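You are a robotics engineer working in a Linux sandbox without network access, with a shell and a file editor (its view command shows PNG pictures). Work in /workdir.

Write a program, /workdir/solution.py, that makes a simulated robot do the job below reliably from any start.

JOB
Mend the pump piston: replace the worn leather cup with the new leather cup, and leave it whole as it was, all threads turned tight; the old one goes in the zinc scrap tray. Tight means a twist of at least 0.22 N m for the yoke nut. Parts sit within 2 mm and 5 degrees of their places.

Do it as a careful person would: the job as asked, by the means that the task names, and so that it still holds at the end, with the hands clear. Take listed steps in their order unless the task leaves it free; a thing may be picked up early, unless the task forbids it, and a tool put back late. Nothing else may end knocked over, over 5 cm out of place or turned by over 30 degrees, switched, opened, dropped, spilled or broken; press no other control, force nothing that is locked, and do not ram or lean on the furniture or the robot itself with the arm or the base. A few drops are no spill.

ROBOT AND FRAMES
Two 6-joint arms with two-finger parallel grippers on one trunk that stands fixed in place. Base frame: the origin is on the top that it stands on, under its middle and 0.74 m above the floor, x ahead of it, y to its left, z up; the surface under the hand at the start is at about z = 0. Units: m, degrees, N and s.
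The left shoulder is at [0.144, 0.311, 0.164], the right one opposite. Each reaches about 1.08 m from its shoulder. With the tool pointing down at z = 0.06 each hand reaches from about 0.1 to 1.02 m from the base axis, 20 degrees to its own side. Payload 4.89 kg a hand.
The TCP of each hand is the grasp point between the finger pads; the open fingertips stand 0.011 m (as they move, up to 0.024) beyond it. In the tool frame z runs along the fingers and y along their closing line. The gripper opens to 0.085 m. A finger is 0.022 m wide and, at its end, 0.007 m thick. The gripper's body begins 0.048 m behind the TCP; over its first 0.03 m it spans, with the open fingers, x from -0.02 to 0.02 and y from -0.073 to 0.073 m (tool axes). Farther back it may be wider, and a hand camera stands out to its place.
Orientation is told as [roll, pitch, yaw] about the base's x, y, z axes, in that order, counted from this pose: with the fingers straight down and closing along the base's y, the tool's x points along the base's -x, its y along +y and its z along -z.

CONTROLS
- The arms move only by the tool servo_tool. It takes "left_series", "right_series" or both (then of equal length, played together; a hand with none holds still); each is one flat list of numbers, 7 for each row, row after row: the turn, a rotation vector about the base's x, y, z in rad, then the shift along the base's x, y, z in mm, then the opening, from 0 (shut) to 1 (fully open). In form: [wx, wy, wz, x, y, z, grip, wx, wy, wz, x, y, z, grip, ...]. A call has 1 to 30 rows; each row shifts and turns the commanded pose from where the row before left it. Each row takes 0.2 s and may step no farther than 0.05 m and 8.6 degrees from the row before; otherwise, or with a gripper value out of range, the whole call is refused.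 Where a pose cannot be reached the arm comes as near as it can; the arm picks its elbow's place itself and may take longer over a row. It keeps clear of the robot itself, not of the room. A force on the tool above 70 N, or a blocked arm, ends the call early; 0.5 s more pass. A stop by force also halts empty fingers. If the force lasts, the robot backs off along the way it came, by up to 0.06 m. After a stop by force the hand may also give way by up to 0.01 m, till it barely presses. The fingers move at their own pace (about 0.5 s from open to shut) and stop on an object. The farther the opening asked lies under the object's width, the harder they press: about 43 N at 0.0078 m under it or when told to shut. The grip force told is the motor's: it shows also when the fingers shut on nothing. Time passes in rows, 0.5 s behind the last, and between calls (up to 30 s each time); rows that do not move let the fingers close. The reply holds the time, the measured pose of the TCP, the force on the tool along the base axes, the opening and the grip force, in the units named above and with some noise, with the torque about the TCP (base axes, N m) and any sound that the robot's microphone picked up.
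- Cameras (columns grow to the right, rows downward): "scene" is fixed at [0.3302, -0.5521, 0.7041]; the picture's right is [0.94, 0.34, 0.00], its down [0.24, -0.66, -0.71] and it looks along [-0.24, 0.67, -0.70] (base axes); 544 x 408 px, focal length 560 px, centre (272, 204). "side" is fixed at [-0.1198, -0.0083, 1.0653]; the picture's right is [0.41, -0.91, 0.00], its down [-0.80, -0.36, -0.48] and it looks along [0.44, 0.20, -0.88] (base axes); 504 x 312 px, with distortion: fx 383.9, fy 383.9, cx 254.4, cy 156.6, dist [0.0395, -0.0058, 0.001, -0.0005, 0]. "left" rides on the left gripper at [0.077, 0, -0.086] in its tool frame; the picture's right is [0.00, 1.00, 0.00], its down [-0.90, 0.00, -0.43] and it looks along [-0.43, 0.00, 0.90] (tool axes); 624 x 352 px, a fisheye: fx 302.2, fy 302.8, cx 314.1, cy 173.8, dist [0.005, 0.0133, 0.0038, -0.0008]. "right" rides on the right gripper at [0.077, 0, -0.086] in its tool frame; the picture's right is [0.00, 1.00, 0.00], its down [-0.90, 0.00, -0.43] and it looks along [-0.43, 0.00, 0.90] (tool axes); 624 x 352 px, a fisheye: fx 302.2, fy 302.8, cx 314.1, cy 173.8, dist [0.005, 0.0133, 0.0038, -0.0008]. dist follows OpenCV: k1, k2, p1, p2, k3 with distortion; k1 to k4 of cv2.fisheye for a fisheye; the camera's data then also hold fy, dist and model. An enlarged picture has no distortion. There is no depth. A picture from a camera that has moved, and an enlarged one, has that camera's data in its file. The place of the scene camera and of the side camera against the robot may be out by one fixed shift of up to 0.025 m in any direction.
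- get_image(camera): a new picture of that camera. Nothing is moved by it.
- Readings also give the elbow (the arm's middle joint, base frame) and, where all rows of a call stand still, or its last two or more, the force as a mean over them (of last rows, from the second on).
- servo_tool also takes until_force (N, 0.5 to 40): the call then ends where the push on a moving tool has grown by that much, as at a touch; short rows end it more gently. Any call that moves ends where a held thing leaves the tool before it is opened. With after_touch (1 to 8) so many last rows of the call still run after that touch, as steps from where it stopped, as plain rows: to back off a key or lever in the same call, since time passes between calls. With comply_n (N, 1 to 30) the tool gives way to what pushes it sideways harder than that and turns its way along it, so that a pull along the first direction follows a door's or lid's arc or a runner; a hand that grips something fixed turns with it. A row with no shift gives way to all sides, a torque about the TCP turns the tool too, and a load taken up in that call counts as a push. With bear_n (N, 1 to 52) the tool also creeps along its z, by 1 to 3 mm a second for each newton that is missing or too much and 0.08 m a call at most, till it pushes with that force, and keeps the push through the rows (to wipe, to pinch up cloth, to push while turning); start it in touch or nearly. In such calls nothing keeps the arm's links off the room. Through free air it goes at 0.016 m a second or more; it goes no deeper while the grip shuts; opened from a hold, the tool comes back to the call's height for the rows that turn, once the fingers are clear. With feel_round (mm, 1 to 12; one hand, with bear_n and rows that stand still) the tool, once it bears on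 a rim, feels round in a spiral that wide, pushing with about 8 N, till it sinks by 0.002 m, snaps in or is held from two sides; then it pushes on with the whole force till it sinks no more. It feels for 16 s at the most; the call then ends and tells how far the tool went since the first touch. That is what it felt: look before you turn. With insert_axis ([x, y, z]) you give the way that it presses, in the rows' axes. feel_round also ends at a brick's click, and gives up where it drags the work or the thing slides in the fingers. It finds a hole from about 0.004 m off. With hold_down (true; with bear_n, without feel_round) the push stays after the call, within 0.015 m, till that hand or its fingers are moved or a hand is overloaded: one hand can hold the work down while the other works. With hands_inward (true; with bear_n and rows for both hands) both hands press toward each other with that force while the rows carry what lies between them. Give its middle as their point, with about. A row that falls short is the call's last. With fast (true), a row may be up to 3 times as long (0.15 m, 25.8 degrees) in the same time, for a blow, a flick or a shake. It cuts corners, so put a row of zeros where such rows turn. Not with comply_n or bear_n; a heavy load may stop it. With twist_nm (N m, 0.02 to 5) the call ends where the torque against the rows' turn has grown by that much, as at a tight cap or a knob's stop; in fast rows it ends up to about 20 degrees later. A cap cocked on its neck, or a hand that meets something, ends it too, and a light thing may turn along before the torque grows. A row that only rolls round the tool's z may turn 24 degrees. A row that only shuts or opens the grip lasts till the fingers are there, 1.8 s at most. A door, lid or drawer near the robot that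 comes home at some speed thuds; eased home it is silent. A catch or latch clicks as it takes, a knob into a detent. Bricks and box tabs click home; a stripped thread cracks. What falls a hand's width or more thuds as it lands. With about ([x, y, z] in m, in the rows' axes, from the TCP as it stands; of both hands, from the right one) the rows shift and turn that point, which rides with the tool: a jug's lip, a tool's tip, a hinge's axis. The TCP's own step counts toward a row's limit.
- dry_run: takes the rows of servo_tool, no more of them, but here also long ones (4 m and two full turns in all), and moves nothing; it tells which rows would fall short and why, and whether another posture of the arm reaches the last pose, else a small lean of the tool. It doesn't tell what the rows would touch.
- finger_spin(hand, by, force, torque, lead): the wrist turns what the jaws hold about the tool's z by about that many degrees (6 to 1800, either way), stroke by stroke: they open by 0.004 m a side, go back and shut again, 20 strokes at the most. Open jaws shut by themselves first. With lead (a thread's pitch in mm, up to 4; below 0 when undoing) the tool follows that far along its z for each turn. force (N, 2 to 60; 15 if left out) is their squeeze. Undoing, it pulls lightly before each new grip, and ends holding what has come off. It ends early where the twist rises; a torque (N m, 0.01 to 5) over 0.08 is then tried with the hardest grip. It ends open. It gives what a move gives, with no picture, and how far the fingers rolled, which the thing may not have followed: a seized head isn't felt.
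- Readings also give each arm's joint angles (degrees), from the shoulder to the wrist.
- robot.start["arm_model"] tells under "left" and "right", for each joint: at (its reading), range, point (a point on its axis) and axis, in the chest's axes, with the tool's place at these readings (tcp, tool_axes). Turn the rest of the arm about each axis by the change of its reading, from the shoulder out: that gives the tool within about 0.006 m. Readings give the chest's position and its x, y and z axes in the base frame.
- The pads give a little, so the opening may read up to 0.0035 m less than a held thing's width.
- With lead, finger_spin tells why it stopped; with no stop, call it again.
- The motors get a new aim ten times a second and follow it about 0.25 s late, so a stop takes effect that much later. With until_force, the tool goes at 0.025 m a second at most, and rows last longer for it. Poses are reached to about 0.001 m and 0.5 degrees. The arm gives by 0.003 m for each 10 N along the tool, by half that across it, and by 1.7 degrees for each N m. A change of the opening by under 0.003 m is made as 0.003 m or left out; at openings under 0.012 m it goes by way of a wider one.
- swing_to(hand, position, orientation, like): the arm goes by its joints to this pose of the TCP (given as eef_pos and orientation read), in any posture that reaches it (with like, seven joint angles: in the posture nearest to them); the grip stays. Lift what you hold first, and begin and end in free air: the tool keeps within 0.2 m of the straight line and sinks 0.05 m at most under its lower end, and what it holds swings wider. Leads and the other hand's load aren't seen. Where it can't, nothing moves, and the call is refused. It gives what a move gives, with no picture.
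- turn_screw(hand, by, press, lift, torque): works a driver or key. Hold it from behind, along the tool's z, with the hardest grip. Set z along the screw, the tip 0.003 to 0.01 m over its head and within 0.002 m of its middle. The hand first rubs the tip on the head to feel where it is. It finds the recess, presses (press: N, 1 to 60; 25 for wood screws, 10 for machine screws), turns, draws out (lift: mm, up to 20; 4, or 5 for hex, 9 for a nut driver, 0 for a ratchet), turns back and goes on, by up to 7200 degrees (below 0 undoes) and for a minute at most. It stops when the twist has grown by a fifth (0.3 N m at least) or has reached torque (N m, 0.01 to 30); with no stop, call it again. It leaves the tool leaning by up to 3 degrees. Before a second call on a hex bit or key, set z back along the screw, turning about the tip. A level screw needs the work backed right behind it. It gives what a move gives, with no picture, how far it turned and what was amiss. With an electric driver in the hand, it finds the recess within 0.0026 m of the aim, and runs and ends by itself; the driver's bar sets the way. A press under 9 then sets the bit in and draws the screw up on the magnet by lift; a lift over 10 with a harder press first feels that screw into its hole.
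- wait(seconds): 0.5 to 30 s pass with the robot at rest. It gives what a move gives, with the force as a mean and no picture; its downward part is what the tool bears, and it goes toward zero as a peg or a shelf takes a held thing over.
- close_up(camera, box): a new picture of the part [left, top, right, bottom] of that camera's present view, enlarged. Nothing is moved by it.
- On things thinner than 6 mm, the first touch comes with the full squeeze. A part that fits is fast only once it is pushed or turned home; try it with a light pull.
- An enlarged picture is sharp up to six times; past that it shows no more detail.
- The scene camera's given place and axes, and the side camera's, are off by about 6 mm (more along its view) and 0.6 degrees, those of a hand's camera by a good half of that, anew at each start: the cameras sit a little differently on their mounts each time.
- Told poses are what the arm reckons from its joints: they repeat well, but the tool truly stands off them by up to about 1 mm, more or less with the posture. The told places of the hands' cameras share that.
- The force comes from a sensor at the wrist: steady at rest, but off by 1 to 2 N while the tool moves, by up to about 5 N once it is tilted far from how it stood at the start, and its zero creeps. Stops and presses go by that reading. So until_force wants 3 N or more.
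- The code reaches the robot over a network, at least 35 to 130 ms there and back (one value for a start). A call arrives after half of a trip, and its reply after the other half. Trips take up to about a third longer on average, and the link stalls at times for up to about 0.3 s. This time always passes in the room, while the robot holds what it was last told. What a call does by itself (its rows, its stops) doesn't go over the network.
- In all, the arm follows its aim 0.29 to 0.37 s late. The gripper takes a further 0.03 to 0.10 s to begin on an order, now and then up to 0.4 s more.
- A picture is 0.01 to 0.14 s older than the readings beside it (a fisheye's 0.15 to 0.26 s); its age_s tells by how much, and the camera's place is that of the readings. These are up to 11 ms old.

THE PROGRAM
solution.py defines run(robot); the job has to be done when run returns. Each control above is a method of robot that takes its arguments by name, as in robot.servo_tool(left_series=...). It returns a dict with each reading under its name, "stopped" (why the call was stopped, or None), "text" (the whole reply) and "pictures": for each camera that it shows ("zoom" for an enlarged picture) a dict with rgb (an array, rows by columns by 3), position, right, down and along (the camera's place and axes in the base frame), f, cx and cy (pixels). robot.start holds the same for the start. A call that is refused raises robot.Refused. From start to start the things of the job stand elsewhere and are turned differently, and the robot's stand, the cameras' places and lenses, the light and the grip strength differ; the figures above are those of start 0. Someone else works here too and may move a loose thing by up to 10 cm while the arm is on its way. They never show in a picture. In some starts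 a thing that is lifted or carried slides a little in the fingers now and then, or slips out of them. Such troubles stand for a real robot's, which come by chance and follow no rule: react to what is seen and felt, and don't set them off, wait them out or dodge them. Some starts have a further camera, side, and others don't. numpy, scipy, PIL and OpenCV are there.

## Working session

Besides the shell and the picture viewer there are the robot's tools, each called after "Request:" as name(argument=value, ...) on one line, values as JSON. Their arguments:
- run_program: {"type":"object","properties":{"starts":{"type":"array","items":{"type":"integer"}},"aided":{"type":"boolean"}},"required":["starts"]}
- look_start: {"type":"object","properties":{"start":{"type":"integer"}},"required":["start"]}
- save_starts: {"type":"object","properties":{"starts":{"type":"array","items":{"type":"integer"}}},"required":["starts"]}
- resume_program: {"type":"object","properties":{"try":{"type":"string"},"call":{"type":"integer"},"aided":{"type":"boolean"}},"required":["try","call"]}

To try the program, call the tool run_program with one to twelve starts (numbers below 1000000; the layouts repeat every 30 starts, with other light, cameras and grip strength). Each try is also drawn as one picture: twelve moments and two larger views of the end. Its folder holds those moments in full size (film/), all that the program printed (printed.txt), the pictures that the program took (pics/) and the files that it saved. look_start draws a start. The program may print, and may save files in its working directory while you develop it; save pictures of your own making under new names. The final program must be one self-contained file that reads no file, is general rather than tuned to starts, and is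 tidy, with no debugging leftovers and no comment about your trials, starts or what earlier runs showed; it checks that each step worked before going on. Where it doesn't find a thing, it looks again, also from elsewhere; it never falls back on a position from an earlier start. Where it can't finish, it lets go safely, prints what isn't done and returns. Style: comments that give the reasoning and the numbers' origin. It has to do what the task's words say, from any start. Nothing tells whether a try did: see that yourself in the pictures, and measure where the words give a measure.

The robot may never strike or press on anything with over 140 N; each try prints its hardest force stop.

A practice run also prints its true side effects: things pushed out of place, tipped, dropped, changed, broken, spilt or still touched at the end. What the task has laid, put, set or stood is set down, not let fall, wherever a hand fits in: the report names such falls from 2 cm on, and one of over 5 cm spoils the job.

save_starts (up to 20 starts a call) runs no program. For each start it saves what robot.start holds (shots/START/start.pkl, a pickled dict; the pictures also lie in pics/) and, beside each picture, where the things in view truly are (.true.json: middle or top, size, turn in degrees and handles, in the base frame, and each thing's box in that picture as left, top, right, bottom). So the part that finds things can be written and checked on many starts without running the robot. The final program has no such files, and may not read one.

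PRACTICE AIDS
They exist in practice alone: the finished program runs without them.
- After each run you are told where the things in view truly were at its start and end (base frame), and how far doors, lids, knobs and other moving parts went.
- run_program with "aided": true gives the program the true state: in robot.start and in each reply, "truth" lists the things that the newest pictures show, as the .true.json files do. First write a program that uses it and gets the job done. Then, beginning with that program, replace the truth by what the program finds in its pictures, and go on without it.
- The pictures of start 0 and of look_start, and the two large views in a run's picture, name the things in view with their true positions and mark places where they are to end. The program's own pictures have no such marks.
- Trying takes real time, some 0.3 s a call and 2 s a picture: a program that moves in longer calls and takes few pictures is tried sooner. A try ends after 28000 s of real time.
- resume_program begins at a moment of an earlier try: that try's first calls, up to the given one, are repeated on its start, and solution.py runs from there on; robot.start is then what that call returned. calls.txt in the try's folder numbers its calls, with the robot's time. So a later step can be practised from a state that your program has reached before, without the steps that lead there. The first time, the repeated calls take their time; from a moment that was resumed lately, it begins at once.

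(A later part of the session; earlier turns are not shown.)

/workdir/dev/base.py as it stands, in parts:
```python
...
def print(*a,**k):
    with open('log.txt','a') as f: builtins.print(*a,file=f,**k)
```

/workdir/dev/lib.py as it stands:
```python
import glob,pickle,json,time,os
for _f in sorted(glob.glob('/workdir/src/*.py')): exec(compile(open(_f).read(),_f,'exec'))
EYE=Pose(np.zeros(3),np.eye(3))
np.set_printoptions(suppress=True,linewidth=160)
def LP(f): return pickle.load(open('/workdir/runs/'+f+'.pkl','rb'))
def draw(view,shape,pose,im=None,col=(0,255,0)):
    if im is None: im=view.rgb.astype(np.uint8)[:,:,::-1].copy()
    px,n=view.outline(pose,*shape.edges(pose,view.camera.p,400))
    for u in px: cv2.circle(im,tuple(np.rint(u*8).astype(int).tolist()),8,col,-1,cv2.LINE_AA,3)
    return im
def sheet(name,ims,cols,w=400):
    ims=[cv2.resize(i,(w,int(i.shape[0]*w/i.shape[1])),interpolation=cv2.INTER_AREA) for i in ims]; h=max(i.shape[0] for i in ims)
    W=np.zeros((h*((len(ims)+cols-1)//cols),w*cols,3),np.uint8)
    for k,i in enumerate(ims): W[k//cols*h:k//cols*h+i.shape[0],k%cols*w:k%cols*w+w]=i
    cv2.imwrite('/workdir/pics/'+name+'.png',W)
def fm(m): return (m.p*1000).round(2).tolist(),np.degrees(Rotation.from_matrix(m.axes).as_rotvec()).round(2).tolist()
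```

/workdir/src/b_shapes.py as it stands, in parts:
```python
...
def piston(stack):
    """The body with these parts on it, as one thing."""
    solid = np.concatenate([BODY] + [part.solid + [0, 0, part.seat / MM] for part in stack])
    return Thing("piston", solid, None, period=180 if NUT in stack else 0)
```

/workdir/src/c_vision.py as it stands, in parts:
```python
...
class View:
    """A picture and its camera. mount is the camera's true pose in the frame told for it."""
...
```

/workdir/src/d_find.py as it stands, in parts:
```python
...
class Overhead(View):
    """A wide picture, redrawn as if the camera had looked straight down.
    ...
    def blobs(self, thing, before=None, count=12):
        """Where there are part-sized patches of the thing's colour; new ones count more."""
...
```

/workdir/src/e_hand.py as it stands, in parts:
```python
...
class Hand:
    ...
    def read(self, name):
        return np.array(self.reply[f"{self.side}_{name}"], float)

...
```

View /workdir/pics/m1.png

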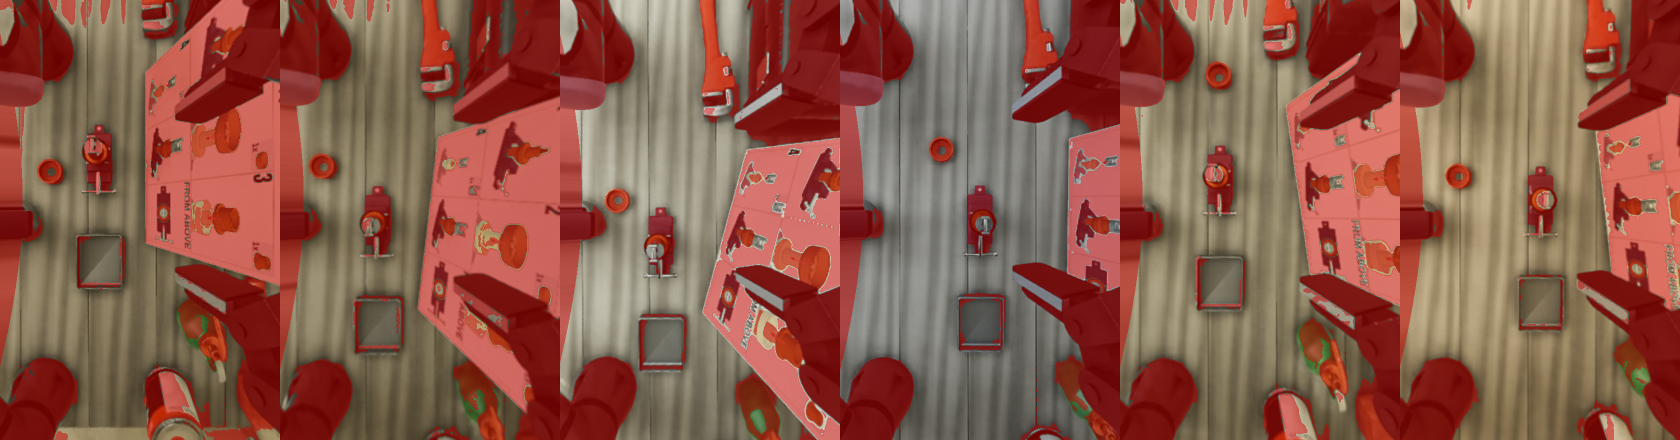

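```bash
cd /workdir && cat > dev/t4.py <<'E'
exec(open('/workdir/dev/lib.py').read())
P=piston([WORN,RING,NUT]); 
p=LP('008_start12/sv0'); T={t['name']:t for t in p['truth']}
print(T['yoke nut'])
o=Overhead(View(p,EYE))
print(o.blobs(P,count=30).round(3))
im=o.rgb.astype(np.uint8)[:,:,::-1].copy()
w=np.clip(o.warmth*200+50,0,255).astype(np.uint8)
sheet('m1',[im,cv2.cvtColor(w,cv2.COLOR_GRAY2BGR),cv2.cvtColor((o.warmth>.35).astype(np.uint8)*255,cv2.COLOR_GRAY2BGR)],3,500)
print(p['truth'])
E
python dev/t4.py
```

```text
{'name': 'yoke nut', 'centre': [0.2, 0.0, 0.11], 'size': [0.036, 0.036, 0.04], 'yaw': -90.0, 'tilt': 0, 'foot_top_z': [0.09, 0.13]}
[[ 0.438 -0.42   0.089]
 [ 0.321  0.386  0.089]
 [ 0.323  0.344  0.089]
 [ 0.485 -0.021  0.089]
 [ 0.484 -0.067  0.089]
 [ 0.505  0.146  0.089]
 [ 0.311  0.458  0.089]
 [ 0.086  0.122  0.089]
 [ 0.51  -0.439  0.089]
 [ 0.351 -0.002  0.089]
 [ 0.449 -0.232  0.089]
 [ 0.547 -0.145  0.089]
 [ 0.209  0.014  0.089]
 [ 0.516 -0.348  0.089]
 [ 0.337 -0.142  0.089]]
[{'name': 'new leather cup', 'centre': [0.068, 0.13, 0.009], 'size': [0.057, 0.057, 0.017], 'yaw': 60.0, 'tilt': 0, 'foot_top_z': [0.0, 0.017]}, {'name': 'spreader ring', 'centre': [0.2, 0.0, 0.076], 'size': [0.047, 0.047, 0.028], 'yaw': -90.0, 'tilt': 0, 'foot_top_z': [0.062, 0.09]}, {'name': 'yoke nut', 'centre': [0.2, 0.0, 0.11], 'size': [0.036, 0.036, 0.04], 'yaw': -90.0, 'tilt': 0, 'foot_top_z': [0.09, 0.13]}, {'name': 'worn leather cup', 'centre': [0.2, 0.0, 0.067], 'size': [0.057, 0.057, 0.017], 'yaw': -90.0, 'tilt': 0, 'foot_top_z': [0.058, 0.075]}, {'name': 'scrap', 'top': [0.2, -0.25, 0.004], 'size': [0.124, 0.104], 'yaw': -90.0}, {'name': 'leaflet', 'centre': [0.419, -0.019, 0.133], 'size': [0.42, 0.193, 0.265], 'yaw': -97.0, 'tilt': 0, 'foot_top_z': [0.0, 0.265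]}, {'name': 'tool box lid', 'centre': [0.519, 0.45, 0.167], 'handles': [[0.413, 0.454, 0.131]], 'moves': 'turns', 'axis': [0.03, 1.0, 0.0], 'pivot': [0.626, 0.446, 0.125], 'now': -0.0, 'shut_open': [0.0, 105.0]}]
```

View /workdir/pics/m1.png

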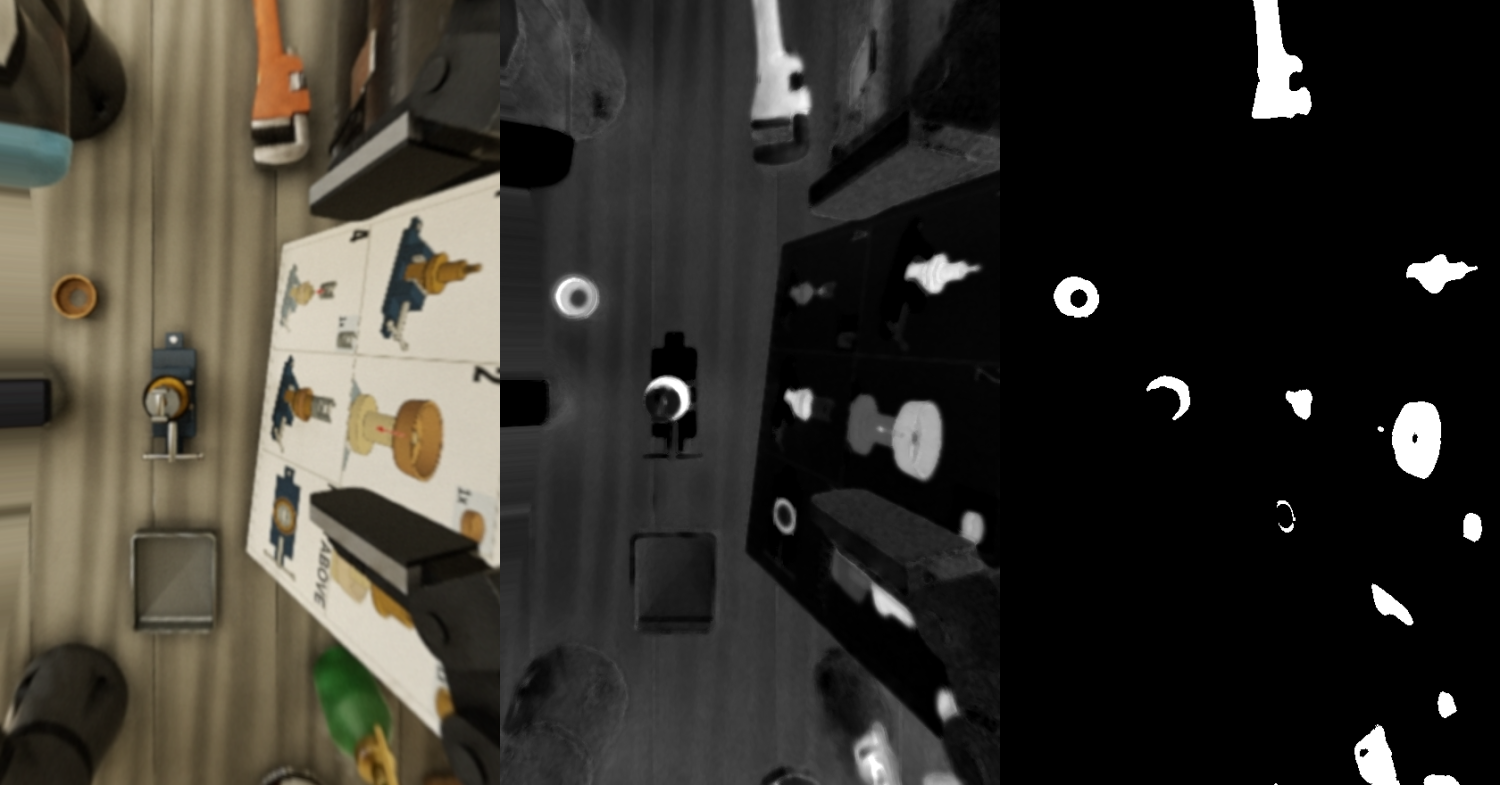

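```bash
cd /workdir && cat dev/e5.py dev/e7.py | head -120; ls runs/007_start4 runs/007_start4/pics; cat runs/007_start4/pics/*zoom*.json | head -40; tail -30 runs/007_start4/log.txt | cut -c1-260
```

```text
def dry(robot,A,way):
    p=A.pos; y=A.rpy[2]; rows=[]
    for q,yy in way:
        rows+=[0,0,np.radians(yy-y),*((np.array(q)-p)*1000),1]; p=np.array(q); y=yy
    r=robot.dry_run(**{A.side+'_series':[float(v) for v in rows]})
    return r
def run(robot):
    L,R=setup(robot)
    R.go([0.3,-0.1,0.36]); R.show()
    r=dry(robot,R,[([0.3,0.1,0.2],0),([0.197,0.35,0.2],0),([0.197,0.35,0.02],0)]); print(r)
    r=dry(robot,R,[([0.3,0.1,0.2],0)]); print(r)
    for lp,ly in (([0.45,0.29,0.45],0),([0.43,0.6,0.45],45),([0.19,0.8,0.45],90),([-0.1,0.8,0.45],135)):
        L.go(lp,[0,0,ly]); L.show('L'); print(L.last['left_joint angles'],L.last['left_elbow'])
        save(f'L{ly}',robot.get_image(camera='left')['pictures']['left'])
        for tgt in ([0.197,0.35],[0.243,0.285],[0.068,0.13],[0.093,0.05],[0.2,-0.3],[0.22,-0.275]):
            if ly not in (0,135) and tgt[1]<0.1: continue
            for yaw in (-90,0,90,180):
                r=dry(robot,R,[([0.3,0.1,0.2],yaw),([*tgt,0.2],yaw),([*tgt,0.02],yaw)])
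                print(ly,tgt,yaw,r['text'].replace('\n',' | ')[:330])
def run(robot):
    L,R=setup(robot)
    T=tt(robot.start); c=np.array(T['yoke nut']['centre'][:2])
    print({k:v for k,v in robot.start['pictures']['right'].items() if k in('f','fy','cx','cy','dist')},robot.start['pictures']['right']['rgb'].shape)
    L.z(0.5); L.go([0.5,0.293,0.55],0); L.show('L')
    R.z(0.38); R.go([0.3,0.05,0.38],0,still=2); R.show()
    R.rows([[0,np.radians(20)/3,0,0,0,0,1]]*3+[[0]*6+[1]]*2); R.rot=ori([0,20,0]); R.show(); snap(robot,R,'sv0')
    R.rows([[0,0,0,0,-40,0,1]]*4+[[0]*6+[1]]*2); R.p=R.p+[0,-0.16,0]; snap(robot,R,'sv1')
    i=0; R.rows([[0,-np.radians(20)/3,0,0,0,0,1]]*3); R.rot=ori([0,0,0]); R.go([*c,0.36])
    for z,yaw,dx in ((0.22,0,0),(0.155,0,0),(0.155,90,0),(0.155,180,0),(0.22,180,0),(0.17,-90,0)):
        R.go([c[0]+dx,c[1],z],yaw,still=2,ang=8 if abs(z-R.p[2])>1e-6 else 23); print(np.round((R.pos-R.p)*1000,1),R.rpy,R.last['time'])
        snap(robot,R,f'cal{i}',[232,80,392,240] if z>0.2 else [222,110,402,290]); i+=1
runs/007_start4:
calls.txt
cupon.pkl
cupon.png
film
film.png
g1.pkl
g1.png
g2.pkl
g2.png
g3.pkl
g3.png
g4.pkl
g4.png
newz.pkl
newz.png
pics
printed.txt
ringon.pkl
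ringon.png
solution.py

runs/007_start4/pics:
136_zoom.json
136_zoom.png
145_zoom.json
145_zoom.png
147_zoom.json
147_zoom.png
149_right.json
149_right.png
151_right.json
151_right.png
155_right.json
155_right.png
156_zoom.json
156_zoom.png
163_zoom.json
163_zoom.png
164_right.json
164_right.png
169_right.json
169_right.png
170_zoom.json
170_zoom.png
177_zoom.json
177_zoom.png
178_right.json
178_right.png
183_right.json
183_right.png
195_right.json
195_right.png
{"position": [0.2442, 0.2089, 0.1668], "right": [-1.0, -0.0025, 0.0006], "down": [-0.002, 0.9022, 0.4314], "along": [-0.0016, 0.4314, -0.9022], "f": 1121.8, "cx": 320.6, "cy": 327.4, "age_s": 0.211}{"position": [0.2442, 0.2089, 0.1097], "right": [-1.0, -0.0023, 0.0001], "down": [-0.002, 0.902, 0.4318], "along": [-0.0011, 0.4318, -0.902], "f": 925.0, "cx": 319.7, "cy": 78.7, "age_s": 0.209}{"position": [0.2445, 0.2084, 0.2272], "right": [-1.0, -0.0023, 0.0002], "down": [-0.0019, 0.9019, 0.432], "along": [-0.0011, 0.432, -0.9019], "f": 925.0, "cx": 319.7, "cy": 78.7, "age_s": 0.229}{"position": [0.3024, 0.0245, 0.2478], "right": [-1.0, -0.0028, -0.002], "down": [-0.0034, 0.9036, 0.4284], "along": [0.0005, 0.4284, -0.9036], "f": 1121.8, "cx": 320.6, "cy": 327.4, "age_s": 0.206}{"position": [0.225, 0.0987, 0.2468], "right": [-0.0026, 1.0, 0.0049], "down": [0.9033, 0.0002, 0.4289], "along": [0.4289, 0.0056, -0.9033], "f": 925.0, "cx": 319.7, "cy": 78.7, "age_s": 0.209}{"position": [0.2252, 0.0993, 0.258], "right": [-0.0024, 1.0, 0.0033], "down": [0.9031, 0.0007, 0.4295], "along": [0.4295, 0.0039, -0.9031], "f": 1121.8, "cx": 320.6, "cy": 327.4, "age_s": 0.215}{"position": [0.2238, 0.1, 0.2374], "right": [-0.0024, 1.0, 0.0036], "down": [0.9029, 0.0006, 0.4299], "along": [0.4299, 0.0043, -0.9029], "f": 925.0, "cx": 319.7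, "cy": 78.7, "age_s": 0.204}tail: cannot open 'runs/007_start4/log.txt' for reading: No such file or directory
```

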